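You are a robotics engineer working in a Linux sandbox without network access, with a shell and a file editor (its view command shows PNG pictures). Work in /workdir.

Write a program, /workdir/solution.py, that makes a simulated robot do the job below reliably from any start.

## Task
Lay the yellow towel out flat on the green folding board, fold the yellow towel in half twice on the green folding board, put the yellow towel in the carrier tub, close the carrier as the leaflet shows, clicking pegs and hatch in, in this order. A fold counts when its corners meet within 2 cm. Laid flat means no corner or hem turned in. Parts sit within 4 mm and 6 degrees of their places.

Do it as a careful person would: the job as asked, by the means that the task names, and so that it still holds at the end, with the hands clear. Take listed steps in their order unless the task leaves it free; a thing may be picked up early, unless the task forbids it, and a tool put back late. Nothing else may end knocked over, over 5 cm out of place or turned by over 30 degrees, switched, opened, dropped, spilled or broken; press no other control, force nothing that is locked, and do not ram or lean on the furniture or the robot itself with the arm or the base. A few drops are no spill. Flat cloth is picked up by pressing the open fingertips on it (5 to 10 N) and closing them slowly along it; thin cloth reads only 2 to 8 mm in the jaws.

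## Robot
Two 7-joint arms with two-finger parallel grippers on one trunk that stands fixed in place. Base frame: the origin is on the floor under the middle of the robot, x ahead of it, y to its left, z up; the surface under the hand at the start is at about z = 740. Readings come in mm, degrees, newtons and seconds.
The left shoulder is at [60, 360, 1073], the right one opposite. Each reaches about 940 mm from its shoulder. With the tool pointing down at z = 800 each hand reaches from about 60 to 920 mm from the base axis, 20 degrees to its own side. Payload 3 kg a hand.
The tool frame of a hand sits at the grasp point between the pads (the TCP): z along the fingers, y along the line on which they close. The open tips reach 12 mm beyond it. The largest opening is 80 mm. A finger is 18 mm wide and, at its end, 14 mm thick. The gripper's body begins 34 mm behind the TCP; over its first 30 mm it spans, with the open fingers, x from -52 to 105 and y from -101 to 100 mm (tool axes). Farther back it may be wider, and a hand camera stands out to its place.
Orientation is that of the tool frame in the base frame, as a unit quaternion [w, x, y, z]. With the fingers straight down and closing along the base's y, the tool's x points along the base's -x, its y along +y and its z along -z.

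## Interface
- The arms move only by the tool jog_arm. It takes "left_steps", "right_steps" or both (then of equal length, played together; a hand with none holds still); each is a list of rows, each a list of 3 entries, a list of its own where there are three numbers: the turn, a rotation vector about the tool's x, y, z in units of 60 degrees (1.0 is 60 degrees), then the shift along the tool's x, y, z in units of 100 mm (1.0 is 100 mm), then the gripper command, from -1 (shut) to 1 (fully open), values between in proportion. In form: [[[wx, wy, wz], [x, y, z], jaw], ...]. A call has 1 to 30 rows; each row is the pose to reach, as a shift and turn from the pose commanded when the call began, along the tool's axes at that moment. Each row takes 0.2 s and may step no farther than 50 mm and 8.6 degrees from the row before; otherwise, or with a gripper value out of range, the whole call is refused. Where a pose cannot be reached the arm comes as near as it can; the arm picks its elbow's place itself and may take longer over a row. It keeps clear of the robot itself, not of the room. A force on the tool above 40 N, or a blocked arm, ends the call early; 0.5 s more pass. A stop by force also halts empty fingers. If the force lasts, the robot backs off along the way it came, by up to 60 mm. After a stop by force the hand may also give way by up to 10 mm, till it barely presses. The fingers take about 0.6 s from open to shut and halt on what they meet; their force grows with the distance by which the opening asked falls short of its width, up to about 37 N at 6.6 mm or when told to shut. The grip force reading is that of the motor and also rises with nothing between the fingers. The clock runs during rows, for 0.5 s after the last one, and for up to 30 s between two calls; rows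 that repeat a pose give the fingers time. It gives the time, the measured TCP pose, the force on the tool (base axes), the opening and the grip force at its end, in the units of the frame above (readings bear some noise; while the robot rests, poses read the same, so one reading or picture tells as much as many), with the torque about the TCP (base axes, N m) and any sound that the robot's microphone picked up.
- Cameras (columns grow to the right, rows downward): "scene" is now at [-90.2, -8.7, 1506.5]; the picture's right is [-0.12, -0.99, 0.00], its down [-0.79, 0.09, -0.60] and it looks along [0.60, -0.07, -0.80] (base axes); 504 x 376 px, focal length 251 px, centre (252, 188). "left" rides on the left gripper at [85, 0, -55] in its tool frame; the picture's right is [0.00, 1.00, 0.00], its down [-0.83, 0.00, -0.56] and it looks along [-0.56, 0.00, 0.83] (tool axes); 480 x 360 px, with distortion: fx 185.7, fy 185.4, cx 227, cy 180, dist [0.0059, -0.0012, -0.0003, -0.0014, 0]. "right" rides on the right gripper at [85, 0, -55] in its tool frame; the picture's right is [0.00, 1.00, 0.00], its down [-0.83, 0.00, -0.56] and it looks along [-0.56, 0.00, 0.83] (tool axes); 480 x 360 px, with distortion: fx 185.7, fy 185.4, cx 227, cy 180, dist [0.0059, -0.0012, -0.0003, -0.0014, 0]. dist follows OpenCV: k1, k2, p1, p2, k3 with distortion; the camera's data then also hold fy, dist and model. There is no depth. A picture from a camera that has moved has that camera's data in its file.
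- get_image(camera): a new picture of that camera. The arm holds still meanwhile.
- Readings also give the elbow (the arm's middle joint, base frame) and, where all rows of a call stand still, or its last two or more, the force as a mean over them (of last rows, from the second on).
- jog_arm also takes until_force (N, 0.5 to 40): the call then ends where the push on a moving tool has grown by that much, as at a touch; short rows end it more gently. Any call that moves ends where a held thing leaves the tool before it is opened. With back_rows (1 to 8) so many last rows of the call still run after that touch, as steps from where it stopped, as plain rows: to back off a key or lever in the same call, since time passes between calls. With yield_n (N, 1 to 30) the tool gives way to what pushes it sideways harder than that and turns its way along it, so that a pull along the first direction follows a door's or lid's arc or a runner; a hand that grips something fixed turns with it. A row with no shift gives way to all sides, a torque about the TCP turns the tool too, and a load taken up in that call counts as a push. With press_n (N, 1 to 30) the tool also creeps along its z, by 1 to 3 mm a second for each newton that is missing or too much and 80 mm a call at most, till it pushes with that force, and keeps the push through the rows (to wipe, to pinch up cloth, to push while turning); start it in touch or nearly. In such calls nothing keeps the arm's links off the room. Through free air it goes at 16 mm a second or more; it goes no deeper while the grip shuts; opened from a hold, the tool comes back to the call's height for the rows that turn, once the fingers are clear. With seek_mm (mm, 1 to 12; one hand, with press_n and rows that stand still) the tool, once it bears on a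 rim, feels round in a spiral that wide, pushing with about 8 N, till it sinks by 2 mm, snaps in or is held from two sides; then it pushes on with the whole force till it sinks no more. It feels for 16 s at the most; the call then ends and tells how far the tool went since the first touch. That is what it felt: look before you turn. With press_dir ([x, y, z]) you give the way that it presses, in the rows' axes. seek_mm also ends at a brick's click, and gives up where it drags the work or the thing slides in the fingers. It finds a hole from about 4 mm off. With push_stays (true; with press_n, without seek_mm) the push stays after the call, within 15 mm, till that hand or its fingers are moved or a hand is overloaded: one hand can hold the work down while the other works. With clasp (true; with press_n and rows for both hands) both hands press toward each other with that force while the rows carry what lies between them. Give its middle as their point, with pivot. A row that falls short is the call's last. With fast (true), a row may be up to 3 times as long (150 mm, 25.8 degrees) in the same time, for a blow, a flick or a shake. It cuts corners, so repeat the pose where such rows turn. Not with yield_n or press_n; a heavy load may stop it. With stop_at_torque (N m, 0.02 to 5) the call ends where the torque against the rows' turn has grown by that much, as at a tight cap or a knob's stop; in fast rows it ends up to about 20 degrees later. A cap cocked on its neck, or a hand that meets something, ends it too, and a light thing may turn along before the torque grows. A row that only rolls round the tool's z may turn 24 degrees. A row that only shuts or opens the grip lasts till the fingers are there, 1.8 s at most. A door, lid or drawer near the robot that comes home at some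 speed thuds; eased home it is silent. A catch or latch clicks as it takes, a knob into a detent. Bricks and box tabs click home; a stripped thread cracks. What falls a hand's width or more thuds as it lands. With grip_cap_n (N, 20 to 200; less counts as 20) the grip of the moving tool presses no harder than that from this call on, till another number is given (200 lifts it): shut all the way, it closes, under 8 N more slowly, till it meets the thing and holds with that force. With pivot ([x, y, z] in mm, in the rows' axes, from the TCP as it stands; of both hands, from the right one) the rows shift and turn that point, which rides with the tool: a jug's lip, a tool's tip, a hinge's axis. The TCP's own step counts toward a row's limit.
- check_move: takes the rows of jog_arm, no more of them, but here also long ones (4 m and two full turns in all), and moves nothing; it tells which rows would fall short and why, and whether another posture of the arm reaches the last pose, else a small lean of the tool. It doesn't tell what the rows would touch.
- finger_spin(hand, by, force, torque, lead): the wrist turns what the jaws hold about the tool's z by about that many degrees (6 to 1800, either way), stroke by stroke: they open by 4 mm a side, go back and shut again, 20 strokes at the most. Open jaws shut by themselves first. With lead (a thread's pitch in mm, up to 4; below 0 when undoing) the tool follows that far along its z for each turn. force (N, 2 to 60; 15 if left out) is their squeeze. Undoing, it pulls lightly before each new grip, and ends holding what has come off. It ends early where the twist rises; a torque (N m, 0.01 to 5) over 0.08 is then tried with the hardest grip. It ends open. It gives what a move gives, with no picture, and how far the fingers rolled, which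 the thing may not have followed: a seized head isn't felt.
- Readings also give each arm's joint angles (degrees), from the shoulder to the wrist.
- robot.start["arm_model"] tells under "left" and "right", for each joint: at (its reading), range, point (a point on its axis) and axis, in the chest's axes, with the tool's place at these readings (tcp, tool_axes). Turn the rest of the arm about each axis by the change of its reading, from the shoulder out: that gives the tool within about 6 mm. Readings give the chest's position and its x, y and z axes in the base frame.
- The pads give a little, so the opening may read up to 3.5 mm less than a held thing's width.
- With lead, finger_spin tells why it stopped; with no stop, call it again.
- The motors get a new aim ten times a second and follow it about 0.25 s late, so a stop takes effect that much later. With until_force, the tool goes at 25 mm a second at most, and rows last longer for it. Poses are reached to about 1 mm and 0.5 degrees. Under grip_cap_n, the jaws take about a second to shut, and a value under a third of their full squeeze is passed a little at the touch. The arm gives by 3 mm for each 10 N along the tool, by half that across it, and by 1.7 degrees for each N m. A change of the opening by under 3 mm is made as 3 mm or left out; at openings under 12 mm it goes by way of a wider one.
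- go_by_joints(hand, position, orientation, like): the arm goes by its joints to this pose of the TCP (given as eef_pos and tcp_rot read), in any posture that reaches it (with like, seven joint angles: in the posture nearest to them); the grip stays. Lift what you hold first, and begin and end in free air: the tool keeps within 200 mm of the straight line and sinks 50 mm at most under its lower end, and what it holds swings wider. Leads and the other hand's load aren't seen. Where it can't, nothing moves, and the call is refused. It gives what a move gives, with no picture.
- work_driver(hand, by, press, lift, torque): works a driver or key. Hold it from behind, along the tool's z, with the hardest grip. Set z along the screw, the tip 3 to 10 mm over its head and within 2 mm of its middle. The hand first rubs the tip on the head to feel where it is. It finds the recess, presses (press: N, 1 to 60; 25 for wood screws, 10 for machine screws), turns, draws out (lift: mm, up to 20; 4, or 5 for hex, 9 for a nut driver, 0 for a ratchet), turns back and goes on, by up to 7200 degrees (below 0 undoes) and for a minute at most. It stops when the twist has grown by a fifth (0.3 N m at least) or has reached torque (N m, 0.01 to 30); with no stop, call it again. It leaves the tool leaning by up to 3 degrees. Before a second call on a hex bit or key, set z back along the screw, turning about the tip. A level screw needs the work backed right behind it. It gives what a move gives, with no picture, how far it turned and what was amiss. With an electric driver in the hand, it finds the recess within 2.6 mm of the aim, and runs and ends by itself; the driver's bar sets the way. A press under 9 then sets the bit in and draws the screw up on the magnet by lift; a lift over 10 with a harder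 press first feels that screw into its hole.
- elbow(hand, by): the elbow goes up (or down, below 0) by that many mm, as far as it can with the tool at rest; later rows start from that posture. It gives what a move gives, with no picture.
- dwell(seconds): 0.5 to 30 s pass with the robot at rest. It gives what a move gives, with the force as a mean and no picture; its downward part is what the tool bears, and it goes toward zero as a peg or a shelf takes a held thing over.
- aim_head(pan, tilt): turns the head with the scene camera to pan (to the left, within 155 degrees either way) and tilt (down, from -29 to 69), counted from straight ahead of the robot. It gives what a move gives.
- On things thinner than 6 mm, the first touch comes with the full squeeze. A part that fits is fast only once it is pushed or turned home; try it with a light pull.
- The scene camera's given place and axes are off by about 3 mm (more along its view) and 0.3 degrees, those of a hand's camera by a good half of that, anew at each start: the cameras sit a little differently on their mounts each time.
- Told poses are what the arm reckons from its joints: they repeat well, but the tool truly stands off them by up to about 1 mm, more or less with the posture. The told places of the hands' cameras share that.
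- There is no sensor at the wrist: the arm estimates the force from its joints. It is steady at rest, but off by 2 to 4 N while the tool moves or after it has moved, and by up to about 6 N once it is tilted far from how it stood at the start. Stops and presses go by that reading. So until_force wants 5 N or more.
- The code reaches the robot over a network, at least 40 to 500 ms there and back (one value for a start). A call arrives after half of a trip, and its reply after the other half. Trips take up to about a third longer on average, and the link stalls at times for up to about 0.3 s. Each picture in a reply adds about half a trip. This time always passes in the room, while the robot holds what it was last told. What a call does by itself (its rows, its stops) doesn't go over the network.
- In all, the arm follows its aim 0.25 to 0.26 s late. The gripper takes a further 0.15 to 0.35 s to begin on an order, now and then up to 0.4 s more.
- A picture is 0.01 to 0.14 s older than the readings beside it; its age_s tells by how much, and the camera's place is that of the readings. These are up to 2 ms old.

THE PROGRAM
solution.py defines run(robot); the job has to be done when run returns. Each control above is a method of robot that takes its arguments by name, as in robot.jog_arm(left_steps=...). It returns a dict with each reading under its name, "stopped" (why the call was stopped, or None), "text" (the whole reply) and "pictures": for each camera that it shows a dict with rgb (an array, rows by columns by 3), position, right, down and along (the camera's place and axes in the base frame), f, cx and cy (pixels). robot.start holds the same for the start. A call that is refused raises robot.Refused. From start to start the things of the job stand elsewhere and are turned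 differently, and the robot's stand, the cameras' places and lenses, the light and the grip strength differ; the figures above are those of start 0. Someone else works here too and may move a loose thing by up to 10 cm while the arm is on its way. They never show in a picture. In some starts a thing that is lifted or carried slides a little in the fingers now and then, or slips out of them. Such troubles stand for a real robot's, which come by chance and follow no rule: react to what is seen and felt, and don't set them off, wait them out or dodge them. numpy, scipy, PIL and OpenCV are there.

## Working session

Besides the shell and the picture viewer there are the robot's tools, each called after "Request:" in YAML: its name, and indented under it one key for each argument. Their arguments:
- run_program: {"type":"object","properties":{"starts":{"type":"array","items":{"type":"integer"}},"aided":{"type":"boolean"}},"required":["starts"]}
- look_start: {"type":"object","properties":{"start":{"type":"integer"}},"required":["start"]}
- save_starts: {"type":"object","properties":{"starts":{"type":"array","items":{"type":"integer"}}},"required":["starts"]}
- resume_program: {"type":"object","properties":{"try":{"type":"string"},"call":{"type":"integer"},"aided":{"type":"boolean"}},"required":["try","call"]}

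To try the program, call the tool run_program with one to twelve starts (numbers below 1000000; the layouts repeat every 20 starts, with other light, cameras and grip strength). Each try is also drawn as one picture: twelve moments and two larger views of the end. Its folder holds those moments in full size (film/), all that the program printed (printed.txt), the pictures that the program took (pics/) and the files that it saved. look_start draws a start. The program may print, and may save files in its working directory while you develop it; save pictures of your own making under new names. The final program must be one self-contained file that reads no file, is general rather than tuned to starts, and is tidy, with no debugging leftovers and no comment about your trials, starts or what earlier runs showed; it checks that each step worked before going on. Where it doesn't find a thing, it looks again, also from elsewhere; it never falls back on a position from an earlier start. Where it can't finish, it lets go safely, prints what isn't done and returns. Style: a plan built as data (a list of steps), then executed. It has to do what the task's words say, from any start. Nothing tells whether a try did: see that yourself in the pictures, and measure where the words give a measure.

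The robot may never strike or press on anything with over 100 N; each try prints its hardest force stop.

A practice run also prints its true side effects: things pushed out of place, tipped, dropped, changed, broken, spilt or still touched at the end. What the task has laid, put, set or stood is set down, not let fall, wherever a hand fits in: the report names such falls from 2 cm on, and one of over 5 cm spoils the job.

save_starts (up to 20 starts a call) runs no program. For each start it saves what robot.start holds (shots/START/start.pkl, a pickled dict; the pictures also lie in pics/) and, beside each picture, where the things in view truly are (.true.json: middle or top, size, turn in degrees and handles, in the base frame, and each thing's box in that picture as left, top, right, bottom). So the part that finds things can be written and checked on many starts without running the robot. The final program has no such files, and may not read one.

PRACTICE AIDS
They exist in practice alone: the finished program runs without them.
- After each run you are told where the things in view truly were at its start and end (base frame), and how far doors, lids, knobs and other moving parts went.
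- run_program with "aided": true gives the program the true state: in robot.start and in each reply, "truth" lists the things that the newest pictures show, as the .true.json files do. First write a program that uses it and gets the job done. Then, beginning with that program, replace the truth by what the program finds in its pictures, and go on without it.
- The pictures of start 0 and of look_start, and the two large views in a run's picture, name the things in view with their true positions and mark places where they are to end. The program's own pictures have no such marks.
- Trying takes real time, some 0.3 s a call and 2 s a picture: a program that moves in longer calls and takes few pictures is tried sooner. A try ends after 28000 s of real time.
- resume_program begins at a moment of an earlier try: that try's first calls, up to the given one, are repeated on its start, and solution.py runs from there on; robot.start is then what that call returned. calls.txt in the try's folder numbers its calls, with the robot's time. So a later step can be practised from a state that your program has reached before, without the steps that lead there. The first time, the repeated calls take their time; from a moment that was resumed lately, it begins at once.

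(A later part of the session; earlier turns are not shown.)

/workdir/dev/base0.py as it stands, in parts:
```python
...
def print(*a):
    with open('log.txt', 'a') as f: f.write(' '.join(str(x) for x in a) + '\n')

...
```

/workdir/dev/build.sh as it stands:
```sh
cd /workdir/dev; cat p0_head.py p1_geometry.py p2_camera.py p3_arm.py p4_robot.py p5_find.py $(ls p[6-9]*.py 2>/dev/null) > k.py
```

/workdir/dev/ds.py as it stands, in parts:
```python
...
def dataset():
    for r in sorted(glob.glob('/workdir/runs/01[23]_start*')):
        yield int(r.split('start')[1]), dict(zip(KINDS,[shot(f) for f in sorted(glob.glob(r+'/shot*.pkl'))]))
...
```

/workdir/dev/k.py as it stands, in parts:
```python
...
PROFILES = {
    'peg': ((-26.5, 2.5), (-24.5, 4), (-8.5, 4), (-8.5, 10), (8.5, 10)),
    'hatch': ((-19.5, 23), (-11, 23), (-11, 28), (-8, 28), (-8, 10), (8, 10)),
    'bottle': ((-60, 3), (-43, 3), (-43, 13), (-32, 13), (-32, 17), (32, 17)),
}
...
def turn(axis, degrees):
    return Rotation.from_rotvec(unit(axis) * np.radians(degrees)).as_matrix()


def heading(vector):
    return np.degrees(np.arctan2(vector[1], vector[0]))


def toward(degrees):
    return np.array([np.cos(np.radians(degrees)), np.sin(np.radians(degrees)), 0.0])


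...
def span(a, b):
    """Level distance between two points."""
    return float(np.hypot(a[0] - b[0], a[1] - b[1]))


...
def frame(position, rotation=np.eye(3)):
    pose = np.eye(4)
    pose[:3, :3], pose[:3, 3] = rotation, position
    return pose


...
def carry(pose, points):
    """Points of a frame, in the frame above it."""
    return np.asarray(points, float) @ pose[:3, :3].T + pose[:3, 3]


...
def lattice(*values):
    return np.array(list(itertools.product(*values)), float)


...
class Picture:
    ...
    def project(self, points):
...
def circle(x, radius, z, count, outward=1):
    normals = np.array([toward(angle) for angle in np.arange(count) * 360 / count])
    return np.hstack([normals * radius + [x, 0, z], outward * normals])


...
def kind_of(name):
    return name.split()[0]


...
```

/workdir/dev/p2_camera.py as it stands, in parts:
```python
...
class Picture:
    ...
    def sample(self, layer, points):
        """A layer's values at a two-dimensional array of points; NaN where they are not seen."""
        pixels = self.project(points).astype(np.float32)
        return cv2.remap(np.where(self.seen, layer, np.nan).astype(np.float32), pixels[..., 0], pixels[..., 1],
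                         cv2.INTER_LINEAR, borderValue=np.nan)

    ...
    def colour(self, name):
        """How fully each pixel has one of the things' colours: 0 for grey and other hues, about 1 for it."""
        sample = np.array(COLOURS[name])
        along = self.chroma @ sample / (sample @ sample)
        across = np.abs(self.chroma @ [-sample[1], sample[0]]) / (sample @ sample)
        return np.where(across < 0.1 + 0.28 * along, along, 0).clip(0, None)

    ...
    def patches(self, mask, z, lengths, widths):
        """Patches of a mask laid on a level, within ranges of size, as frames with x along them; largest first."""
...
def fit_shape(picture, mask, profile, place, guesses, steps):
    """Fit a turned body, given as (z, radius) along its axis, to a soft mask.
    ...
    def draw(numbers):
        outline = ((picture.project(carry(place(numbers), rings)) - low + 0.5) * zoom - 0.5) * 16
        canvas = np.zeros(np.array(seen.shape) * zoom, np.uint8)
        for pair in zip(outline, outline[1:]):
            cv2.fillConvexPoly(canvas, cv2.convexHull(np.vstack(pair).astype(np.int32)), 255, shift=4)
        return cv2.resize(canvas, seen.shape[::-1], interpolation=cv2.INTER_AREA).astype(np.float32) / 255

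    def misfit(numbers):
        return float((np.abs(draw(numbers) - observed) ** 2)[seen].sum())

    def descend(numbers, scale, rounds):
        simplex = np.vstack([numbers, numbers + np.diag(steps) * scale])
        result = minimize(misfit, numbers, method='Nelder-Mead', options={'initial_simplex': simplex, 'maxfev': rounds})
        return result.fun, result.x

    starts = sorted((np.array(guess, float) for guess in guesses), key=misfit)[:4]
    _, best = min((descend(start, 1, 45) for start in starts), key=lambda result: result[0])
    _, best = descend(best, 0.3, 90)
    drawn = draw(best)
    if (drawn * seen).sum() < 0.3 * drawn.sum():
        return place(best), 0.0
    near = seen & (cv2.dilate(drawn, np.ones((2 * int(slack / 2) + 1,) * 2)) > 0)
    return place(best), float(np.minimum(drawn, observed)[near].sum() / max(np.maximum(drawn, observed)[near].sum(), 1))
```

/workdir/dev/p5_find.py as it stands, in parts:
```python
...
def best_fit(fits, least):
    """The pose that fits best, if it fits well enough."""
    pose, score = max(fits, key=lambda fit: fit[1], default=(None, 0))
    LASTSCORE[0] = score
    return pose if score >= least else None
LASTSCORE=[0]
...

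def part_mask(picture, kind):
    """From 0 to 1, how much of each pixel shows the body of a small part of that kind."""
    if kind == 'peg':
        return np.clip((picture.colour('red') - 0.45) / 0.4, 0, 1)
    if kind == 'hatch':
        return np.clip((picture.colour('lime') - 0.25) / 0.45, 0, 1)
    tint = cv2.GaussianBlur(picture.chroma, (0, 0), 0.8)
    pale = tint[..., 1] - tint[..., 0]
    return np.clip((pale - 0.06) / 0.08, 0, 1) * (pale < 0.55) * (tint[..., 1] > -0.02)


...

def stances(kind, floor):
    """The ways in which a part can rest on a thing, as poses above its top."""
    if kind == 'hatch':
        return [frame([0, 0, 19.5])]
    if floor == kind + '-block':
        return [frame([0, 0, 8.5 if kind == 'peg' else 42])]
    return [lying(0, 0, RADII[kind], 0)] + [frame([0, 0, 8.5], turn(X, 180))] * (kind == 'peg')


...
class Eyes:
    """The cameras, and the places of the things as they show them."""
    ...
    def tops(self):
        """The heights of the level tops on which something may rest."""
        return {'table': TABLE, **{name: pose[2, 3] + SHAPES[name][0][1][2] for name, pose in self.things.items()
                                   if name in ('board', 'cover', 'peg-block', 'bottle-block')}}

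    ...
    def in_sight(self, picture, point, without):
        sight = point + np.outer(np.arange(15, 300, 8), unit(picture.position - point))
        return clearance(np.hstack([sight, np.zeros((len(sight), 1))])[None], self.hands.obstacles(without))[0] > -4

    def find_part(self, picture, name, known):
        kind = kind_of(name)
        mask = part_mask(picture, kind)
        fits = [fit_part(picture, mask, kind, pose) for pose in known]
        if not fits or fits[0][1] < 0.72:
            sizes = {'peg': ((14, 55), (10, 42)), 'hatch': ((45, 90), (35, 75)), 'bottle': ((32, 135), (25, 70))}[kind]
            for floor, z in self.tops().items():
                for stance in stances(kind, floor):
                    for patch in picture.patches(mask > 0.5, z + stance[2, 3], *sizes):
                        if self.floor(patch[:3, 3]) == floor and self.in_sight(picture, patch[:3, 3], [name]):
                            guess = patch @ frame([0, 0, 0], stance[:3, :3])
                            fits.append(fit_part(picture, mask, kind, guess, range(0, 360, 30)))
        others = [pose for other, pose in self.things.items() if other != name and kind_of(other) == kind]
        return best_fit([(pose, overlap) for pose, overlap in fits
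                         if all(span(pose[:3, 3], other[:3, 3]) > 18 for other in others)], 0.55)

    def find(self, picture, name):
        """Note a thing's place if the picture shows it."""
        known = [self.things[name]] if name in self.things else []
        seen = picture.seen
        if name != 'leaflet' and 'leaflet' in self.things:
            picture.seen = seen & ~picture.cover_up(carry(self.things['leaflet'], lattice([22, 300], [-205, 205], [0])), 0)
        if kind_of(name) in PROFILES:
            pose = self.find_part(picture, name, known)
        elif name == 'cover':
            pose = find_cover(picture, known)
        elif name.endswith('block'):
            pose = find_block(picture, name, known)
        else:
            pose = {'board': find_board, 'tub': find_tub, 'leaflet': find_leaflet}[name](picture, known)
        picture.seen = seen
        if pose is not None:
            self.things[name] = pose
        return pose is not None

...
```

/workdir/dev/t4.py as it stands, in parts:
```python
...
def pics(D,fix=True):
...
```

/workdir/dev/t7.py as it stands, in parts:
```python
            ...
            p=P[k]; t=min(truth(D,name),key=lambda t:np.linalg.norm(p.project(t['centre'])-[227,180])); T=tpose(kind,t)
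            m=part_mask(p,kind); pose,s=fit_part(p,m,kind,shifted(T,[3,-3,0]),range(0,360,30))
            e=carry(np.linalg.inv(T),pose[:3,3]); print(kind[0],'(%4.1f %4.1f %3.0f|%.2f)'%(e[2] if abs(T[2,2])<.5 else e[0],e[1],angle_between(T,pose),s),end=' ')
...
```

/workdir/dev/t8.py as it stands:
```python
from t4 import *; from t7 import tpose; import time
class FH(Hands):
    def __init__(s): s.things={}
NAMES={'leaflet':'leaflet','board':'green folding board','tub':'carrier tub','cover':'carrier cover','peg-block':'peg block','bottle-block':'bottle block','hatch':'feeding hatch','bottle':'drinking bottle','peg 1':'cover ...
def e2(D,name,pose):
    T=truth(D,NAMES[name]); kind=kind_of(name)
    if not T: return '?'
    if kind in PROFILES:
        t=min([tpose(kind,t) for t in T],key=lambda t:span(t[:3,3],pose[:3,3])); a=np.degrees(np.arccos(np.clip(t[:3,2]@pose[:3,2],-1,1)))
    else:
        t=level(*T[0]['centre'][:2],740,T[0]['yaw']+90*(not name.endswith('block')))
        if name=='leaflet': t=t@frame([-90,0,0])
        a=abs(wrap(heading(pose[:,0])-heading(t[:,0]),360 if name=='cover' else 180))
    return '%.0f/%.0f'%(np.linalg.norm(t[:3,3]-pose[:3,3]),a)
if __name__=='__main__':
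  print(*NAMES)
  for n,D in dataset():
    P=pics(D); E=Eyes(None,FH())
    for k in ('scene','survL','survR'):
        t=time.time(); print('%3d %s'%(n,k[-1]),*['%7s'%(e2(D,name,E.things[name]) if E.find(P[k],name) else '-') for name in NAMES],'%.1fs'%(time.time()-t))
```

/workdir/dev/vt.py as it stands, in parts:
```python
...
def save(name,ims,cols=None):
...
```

View /workdir/v/a.png

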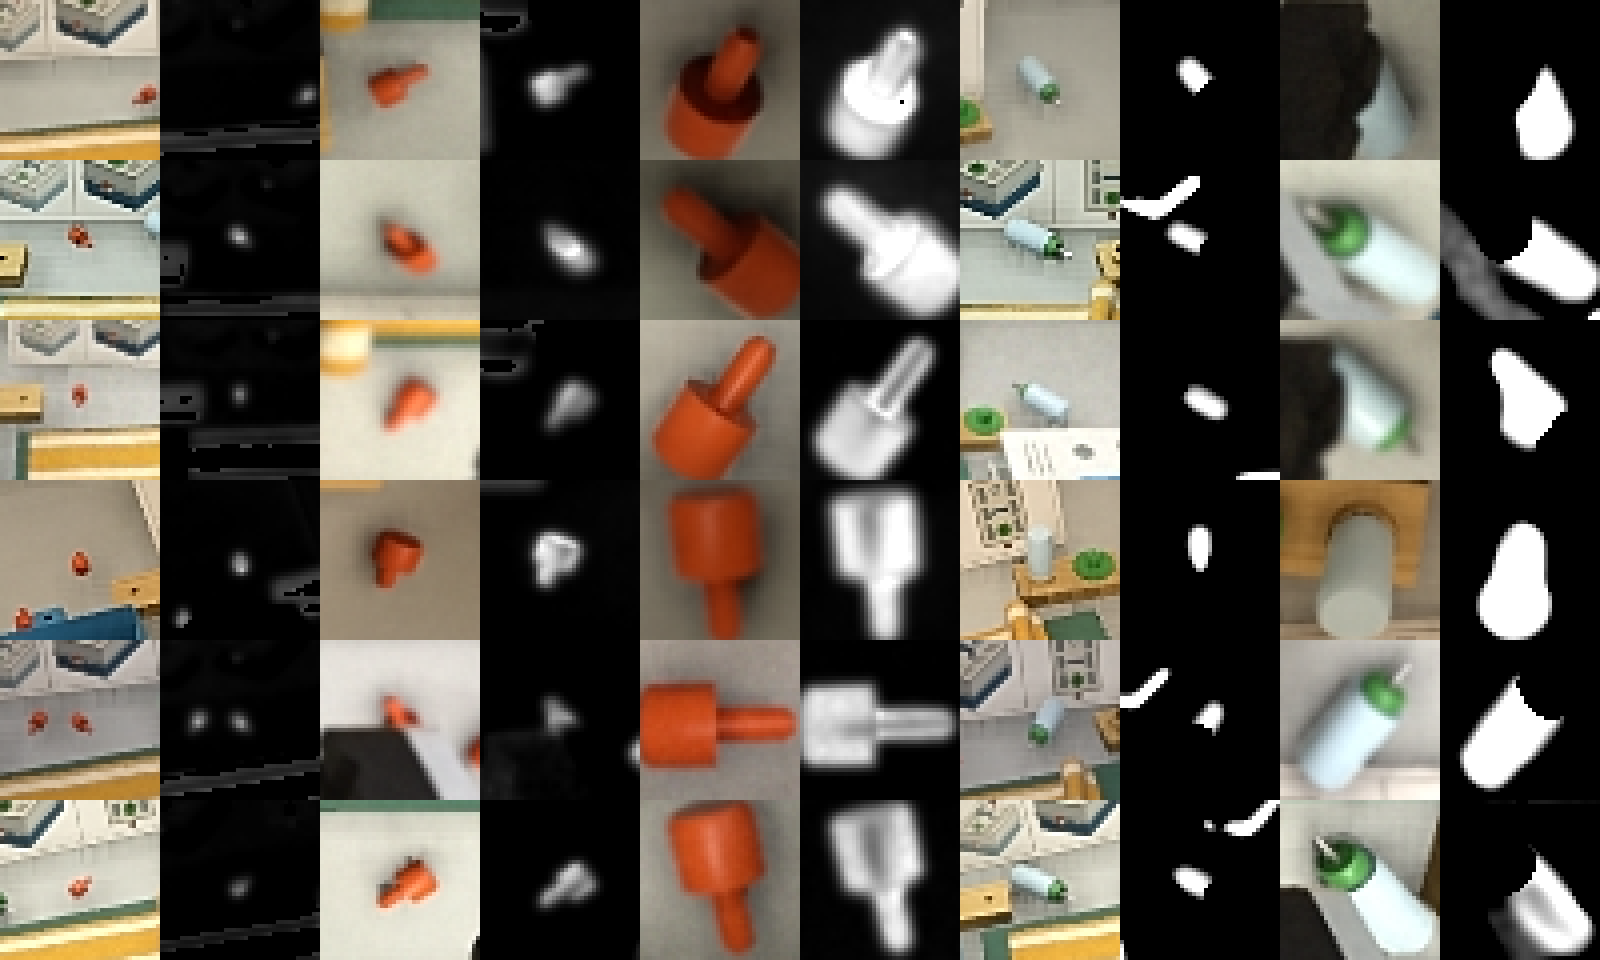

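```bash
cd /workdir/dev; python3 - <<'E'
s=open('p5_find.py').read()
a=s.index('def part_mask'); b=s.index('def stances')
s=s[:a]+'''def part_masks(picture, kind):
    """Where a small part of that kind surely is, and from 0 to 1 how much of each pixel shows one."""
    if kind == 'peg':
        red = picture.colour('red')
        return red > 0.42, np.clip((red - 0.1) / 0.75, 0, 1)
    green = np.clip((picture.colour('lime') - 0.2) / 0.55, 0, 1)
    if kind == 'hatch':
        return green > 0.6, green
    tint = cv2.GaussianBlur(picture.chroma, (0, 0), 0.6)
    pale = tint[..., 1] - tint[..., 0]
    pale *= (pale < 0.55) & (tint[..., 1] > -0.02)
    both = np.maximum(np.clip((pale - 0.04) / 0.12, 0, 1), green).astype(np.float32)
    return pale > 0.11, cv2.morphologyEx(both, cv2.MORPH_CLOSE, np.ones((3, 3)))


def lying(x, y, z, yaw):
    """A turned body with its tip toward yaw and its x up."""
    return frame([x, y, z], turn(Z, yaw) @ turn(Y, -90))


def fit_part(picture, mask, kind, guess, turns=(0,)):
    """Fit a lying or standing part on the level of the guess; the bottle's cap tells which way it lies."""
    x, y, z = guess[:3, 3]
    if abs(guess[2, 2]) > 0.7:
        profile = PROFILES[kind][-2:] if kind == 'bottle' else PROFILES[kind]
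        return fit_shape(picture, mask, profile, lambda at: frame([*at, z], guess[:3, :3]), [(x, y)], (4, 4))
    guesses = [(x, y, heading(-guess[:, 2]) + by) for by in turns]
    profile = PROFILES[kind][2:] if kind == 'bottle' else PROFILES[kind]
    pose, overlap = fit_shape(picture, mask, profile, lambda at: lying(at[0], at[1], z, at[2]), guesses, (4, 4, 15))
    if kind == 'bottle' and len(turns) > 1:
        flipped = pose @ frame([0, 0, -9], turn(X, 180))
        cap = lattice([0, 6, 12], [-6, 0, 6], [-35, -38, -41])
        green = np.nansum(picture.sample(picture.colour('lime'), [carry(pose, cap), carry(flipped, cap)]), 1)
        if green[1] > green[0]:
            return fit_part(picture, mask, kind, flipped)
    return pose, overlap


'''+s[b:]
s=s.replace('''        mask = part_mask(picture, kind)
        fits = [fit_part(picture, mask, kind, pose) for pose in known]
        if not fits or fits[0][1] < 0.72:''','''        core, mask = part_masks(picture, kind)
        fits = [fit_part(picture, mask, kind, pose, (0, 180)) for pose in known]
        if not fits or fits[0][1] < 0.8:''').replace("picture.patches(mask > 0.5, z + stance","picture.patches(core, z + stance").replace("'peg': ((14, 55), (10, 42))","'peg': ((9, 55), (6, 42))").replace("for other in others)], 0.55)","for other in others)], 0.5)")
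open('p5_find.py','w').write(s)
s=open('p2_camera.py').read()
s=s.replace("return cv2.resize(canvas, seen.shape[::-1], interpolation=cv2.INTER_AREA).astype(np.float32) / 255","small = cv2.resize(canvas, seen.shape[::-1], interpolation=cv2.INTER_AREA).astype(np.float32)\n        return cv2.GaussianBlur(small / 255, (0, 0), 1.0)")
s=s.replace("(cv2.dilate(drawn, np.ones((2 * int(slack / 2) + 1,) * 2)) > 0)","(cv2.dilate(drawn, np.ones((2 * int(slack / 2) + 1,) * 2)) > 0.3)")
open('p2_camera.py','w').write(s)
s=open('t7.py').read(); s=s.replace('part_mask(p,kind)','part_masks(p,kind)[1]'); open('t7.py','w').write(s)
s=open('t8.py').read(); s=s[:s.index("  print(*NAMES)")]+'''  for n,D in dataset():
    P=pics(D); E=Eyes(None,FH()); print('%3d'%n,end='')
    for k in ('scene','survL','survR'):
        r={name:(e2(D,name,E.things[name])+'(%.0f)'%(10*LASTSCORE[0]) if E.find(P[k],name) else '-') for name in NAMES}; print(' |',*[r[x] for x in list(NAMES)[6:]],end='')
    print(' ||',end=' ')
    for k,name in (('hatch','hatch'),('bottle','bottle'),('peg1','peg 1'),('peg2','peg 1')):
        E.things.pop('peg 1',0); E.things.pop('peg 2',0)
        print(e2(D,name,E.things[name])+'(%.0f)'%(100*LASTSCORE[0]) if E.find(P[k],name) else '-',end=' ')
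    print()
'''; open('t8.py','w').write(s)
E
sh build.sh; time python3 t8.py
```

```text
 21 | 5/0(6) 11/9(7) 469/90(6) 496/154(6) | 1/0(8) - 2/3(7) 2/1(7) | 1/0(9) - 3/3(7) 3/7(9) || 1/0(94) 1/0(87) 1/1(85) 2/0(92) 
 28 | 6/0(7) 92/90(7) 551/90(6) - | 5/0(6) 6/0(6) 4/90(7) 6/90(7) | 2/0(8) 1/0(5) 2/2(7) - || 1/0(94) 2/0(78) 2/0(84) 3/90(85) 
107 | 7/0(7) 438/139(6) 696/90(6) - | 0/0(8) 16/4(9) 1/4(7) - | 1/0(9) 24/172(8) 1/4(6) - || 1/0(91) 32/177(63) 1/0(90) 1/0(91) 
132 | 7/0(7) 7/19(6) 590/90(6) 562/32(5) | 10/0(8) 8/5(8) 6/160(6) 4/1(6) | 3/0(9) 3/178(9) - 1/8(7) || 1/0(92) 1/1(82) 4/7(91) 1/0(87) 
153 | 27/0(8) 9/3(7) 6/9(5) 4/32(5) | 38/0(9) - 2/1(7) 2/90(7) | 24/0(9) 1/1(9) 1/0(7) 2/1(6) || 22/0(83) 2/0(91) 0/1(87) 1/0(88) 
175 | 8/0(7) 10/3(8) - - | - 4/2(8) 2/3(7) 1/4(7) | 0/0(9) 3/1(8) 1/5(6) 2/8(7) || 1/0(94) 3/0(92) 1/0(89) 8/139(86) 
198 | 10/0(7) 10/4(8) 4/104(5) 563/83(5) | 3/0(8) 3/1(8) 3/90(7) 4/4(7) | 2/0(9) 2/3(8) 1/3(8) 1/3(7) || 1/0(95) 2/1(92) 1/1(85) 1/2(84) 
219 | 12/0(6) 10/11(7) - - | - - 4/3(7) - | 2/0(8) - 3/0(6) 2/4(5) || 2/0(93) 2/0(90) 1/0(84) 2/0(87) 
 23 | 8/0(6) 100/90(8) 11/6(5) - | - - 5/90(8) 4/90(7) | 4/0(9) 61/90(7) 8/5(7) 7/0(8) || 3/0(93) 4/0(80) 2/1(87) 2/1(83) 
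 44 | 0/0(6) 14/10(6) 540/90(6) 478/90(6) | - 5/5(7) - - | 4/0(8) 3/1(8) 5/142(7) - || 2/0(93) 2/1(87) 1/0(85) 1/1(90) 
 65 | 8/0(7) 15/6(7) 468/7(5) - | 5/0(8) 16/176(8) - - | 3/0(8) 5/7(9) - - || 1/0(89) 2/2(86) 2/1(87) 1/1(88) 
 86 | 3/0(6) 4/15(6) - - | - - 1/4(6) 3/2(6) | 3/0(9) - 2/3(7) 3/7(7) || 1/0(94) 1/2(90) 0/0(80) 2/1(87) 
real	0m49.441s
user	0m49.103s
sys	0m0.476s
```

```bash
cd /workdir/dev; cat > t9.py <<'E'
from t8 import *
ims=[]
for n,D in dataset():
  for nn,k,name in ((107,'bottle','bottle'),(175,'peg2','peg 1'),(28,'peg2','peg 1'),(21,'scene','peg 1'),(44,'scene','peg 1'),(65,'survR','peg 1')):
    if n!=nn: continue
    P=pics(D); E=Eyes(None,FH())
    for kk in ('scene','survL','survR'):
        for x in list(NAMES)[:6]: E.find(P[kk],x)
    p=P[k]; f=E.find(p,name); core,m=part_masks(p,kind_of(name)); im=(p.rgb*p.white-4).clip(0,255).astype(np.uint8)
    if f: cv2.circle(im,tuple(p.project(E.things[name][:3,3]).astype(int).tolist()),14,(255,0,255))
    ims+=[im,(np.dstack([core,m,m])*255*p.seen[...,None]).astype(np.uint8)]
save('a',ims,4)
E
python3 t9.py
```

```text
(no output)
```

View /workdir/v/a.png

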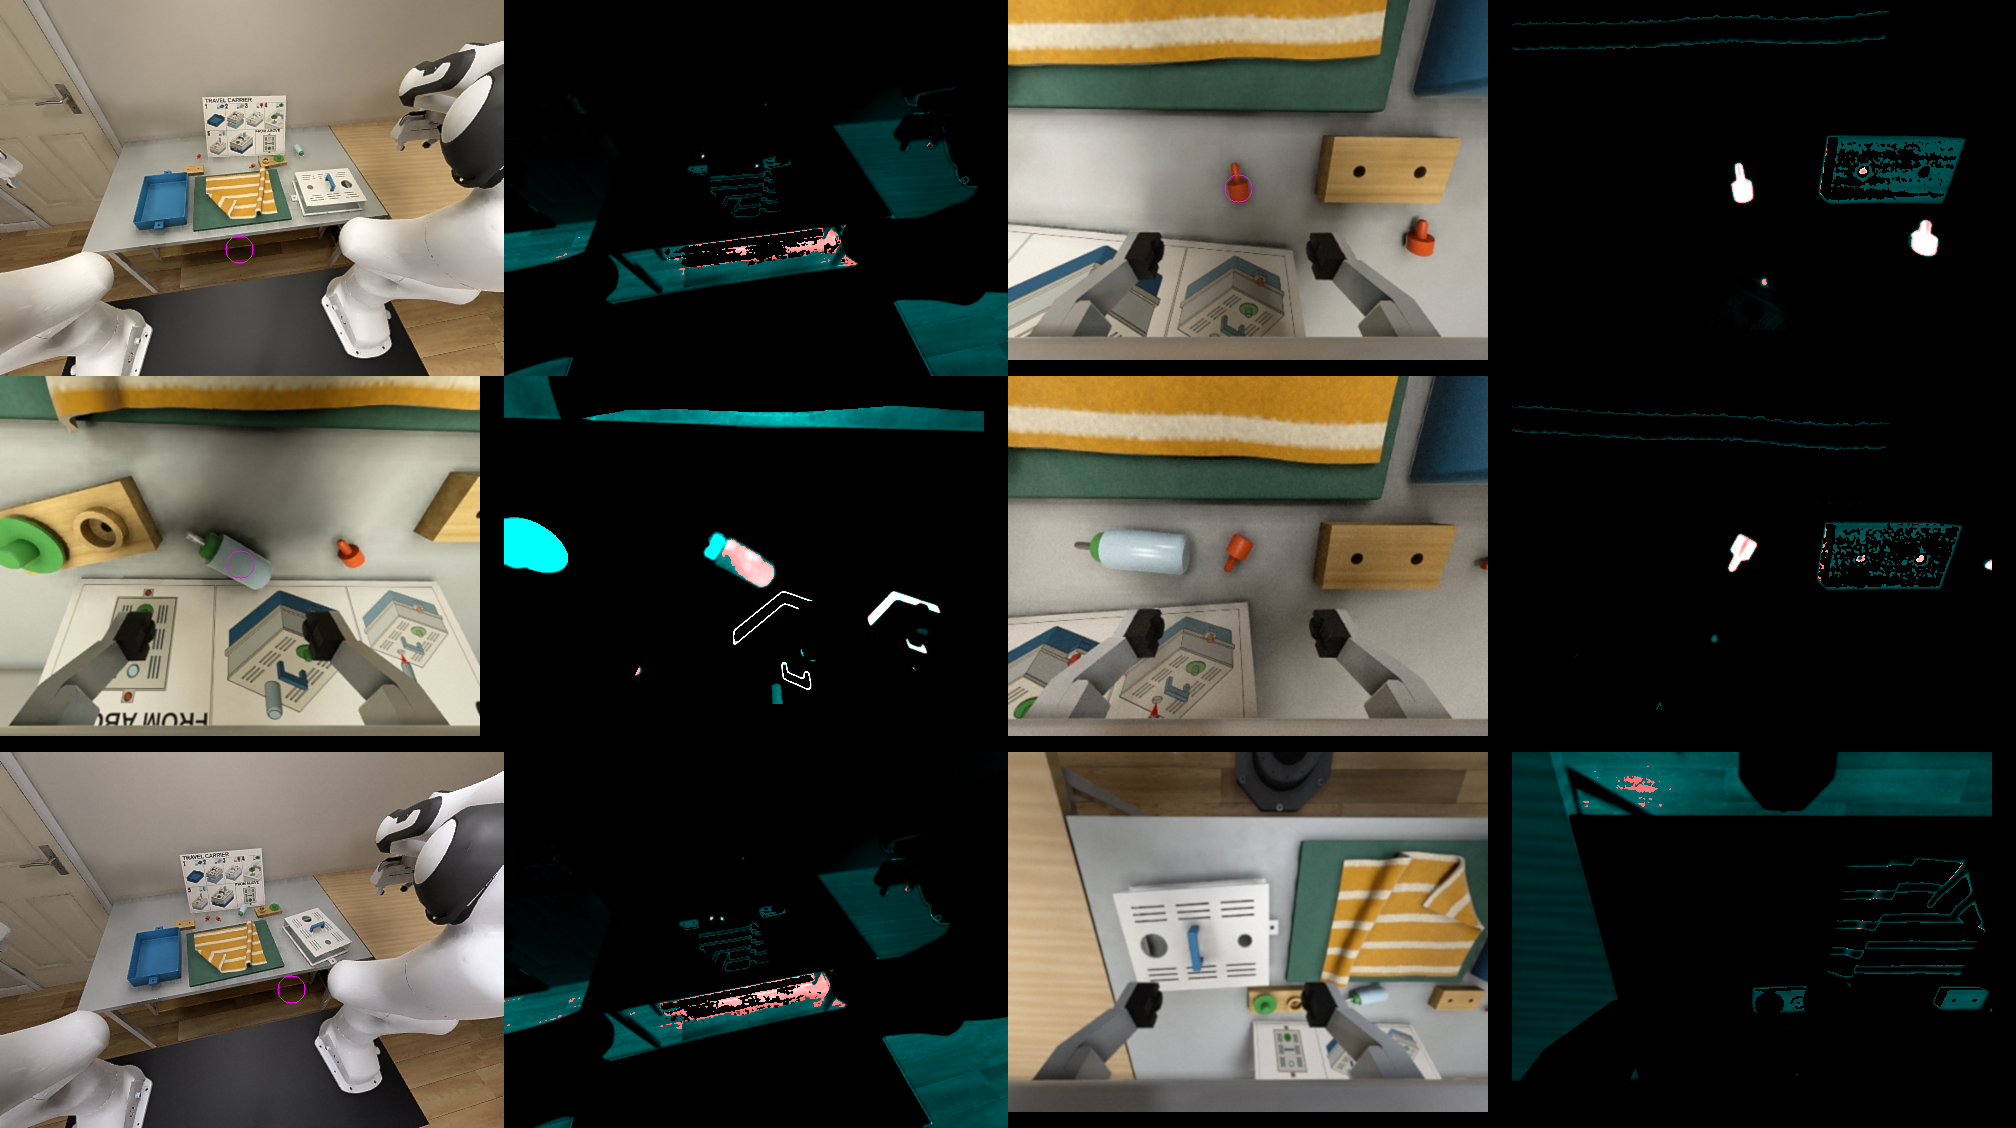

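```bash
cd /workdir/dev; python3 - <<'E'
s=open('p5_find.py').read()
s=s.replace("red = picture.colour('red')\n","red = picture.colour('red') * (picture.chroma @ [1, 0.85] > 0)\n")
s=s.replace('''    pale *= (pale < 0.55) & (tint[..., 1] > -0.02)
    both = np.maximum(np.clip((pale - 0.04) / 0.12, 0, 1), green).astype(np.float32)
    return pale > 0.11,''','''    pale -= np.median(pale[np.abs(pale) < 0.1])
    pale *= (pale < 0.55) & (tint[..., 1] > -0.04)
    both = np.maximum(np.clip((pale - 0.04) / 0.08, 0, 1), green).astype(np.float32)
    return pale > 0.1,''')
s=s.replace("    guesses = [(x, y, heading(-guess[:, 2]) + by) for by in turns]\n","    yaws = heading(-guess[:, 2]) + np.array(turns)\n    guesses = [(*([x, y, z] - toward(yaw) * (3 * (len(turns) > 2)))[:2], yaw) for yaw in yaws]\n")
a=s.index('        fits = [fit_part(picture, mask, kind, pose, (0, 180))'); b=s.index('    def find(self, picture, name)')
s=s[:a]+'''        fits = [fit_part(picture, mask, kind, pose) for pose in known]
        sizes = {'peg': ((9, 55), (6, 42)), 'hatch': ((45, 90), (35, 75)), 'bottle': ((32, 135), (25, 70))}[kind]
        for floor, z in self.tops().items():
            for stance in stances(kind, floor):
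                for patch in picture.patches(core, z + stance[2, 3], *sizes):
                    if self.floor(patch[:3, 3]) == floor and self.in_sight(picture, patch[:3, 3], [name]):
                        guess = patch @ frame([0, 0, 0], stance[:3, :3])
                        fits.append(fit_part(picture, mask, kind, guess, range(0, 360, 20)))
        others = [pose for other, pose in self.things.items() if other != name and kind_of(other) == kind]
        fits = [(pose, overlap - 0.1 * (pose[2, 2] < -0.7) - 0.1 * any(span(pose[:3, 3], old[:3, 3]) > 40 for old in known))
                for pose, overlap in fits if all(span(pose[:3, 3], other[:3, 3]) > 18 for other in others)]
        return best_fit(fits, 0.45 if picture.hand is None else 0.55)

'''+s[b:]
open('p5_find.py','w').write(s)
s=open('p2_camera.py').read()
s=s.replace("key=misfit)[:4]","key=misfit)[:5]").replace("descend(start, 1, 45)","descend(start, 1, 40)")
open('p2_camera.py','w').write(s)
E
sh build.sh; time python3 t8.py
```

```text
 21 | 5/0(6) 10/9(7) 495/150(6) - | 1/0(8) - 3/0(6) 2/0(7) | 1/0(9) - 4/6(7) 3/7(9) || 1/0(94) 1/0(90) 1/1(85) 2/1(92) 
 28 | 6/0(7) 89/90(8) - - | 5/0(6) 5/0(6) 2/1(7) 2/2(6) | 2/0(8) 1/0(6) - 2/2(7) || 1/0(94) 2/0(82) 2/1(84) 2/1(85) 
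107 | 7/0(7) 48/169(7) 5/159(5) - | 1/0(8) 27/179(9) 0/3(7) - | 1/0(9) 26/173(8) 1/5(6) - || 1/0(92) 30/179(86) 1/0(90) 1/0(91) 
132 | 7/0(7) 7/11(8) 645/83(5) - | 10/0(8) 8/2(9) - 6/160(6) | 3/0(9) 2/179(9) 1/8(6) - || 2/0(92) 1/1(89) 4/7(91) 1/0(87) 
153 | 27/0(8) 9/2(7) 5/10(5) 5/32(5) | 38/0(9) - 2/0(7) 0/0(7) | 24/0(9) 2/1(8) 2/0(7) 2/2(6) || 2/0(95) 2/0(89) 1/1(86) 1/0(88) 
175 | 8/0(7) 11/2(8) - - | - 5/5(8) 2/0(7) 1/2(7) | 0/0(9) 3/2(8) 1/4(6) 2/8(7) || 1/0(94) 3/0(89) 1/1(89) 8/138(86) 
198 | 10/0(7) 9/4(8) 10/3(5) - | 3/0(8) 4/2(8) 3/3(7) 2/0(7) | 2/0(9) 2/3(8) 0/0(7) 1/3(8) || 1/0(95) 2/1(86) 1/0(85) 1/2(84) 
219 | 12/0(6) 11/5(8) - - | - - 4/3(7) - | 2/0(9) 5/6(8) - 4/4(6) || 1/0(93) 2/0(91) 1/1(84) 2/0(87) 
 23 | 8/0(6) 95/90(7) 13/6(5) - | - - 2/1(6) 3/0(7) | 4/0(9) 66/90(7) 7/1(8) 8/6(7) || 3/0(93) 4/0(73) 2/0(87) 2/0(83) 
 44 | 0/0(6) 13/8(7) 590/87(6) - | - 5/4(8) - - | 5/0(8) 2/1(8) 5/3(7) - || 2/0(93) 2/1(88) 2/1(85) 2/0(91) 
 65 | 7/0(7) 13/11(7) - - | 5/0(8) 7/3(9) - - | 2/0(8) 4/6(8) - - || 1/0(89) 2/2(84) 2/0(87) 1/1(88) 
 86 | 3/0(6) 3/15(6) - - | - - 1/4(6) 3/2(6) | 3/0(9) - 5/0(7) 3/7(7) || 1/0(93) 2/1(91) 0/0(80) 2/1(87) 
real	0m31.962s
user	0m31.076s
sys	0m0.836s
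```

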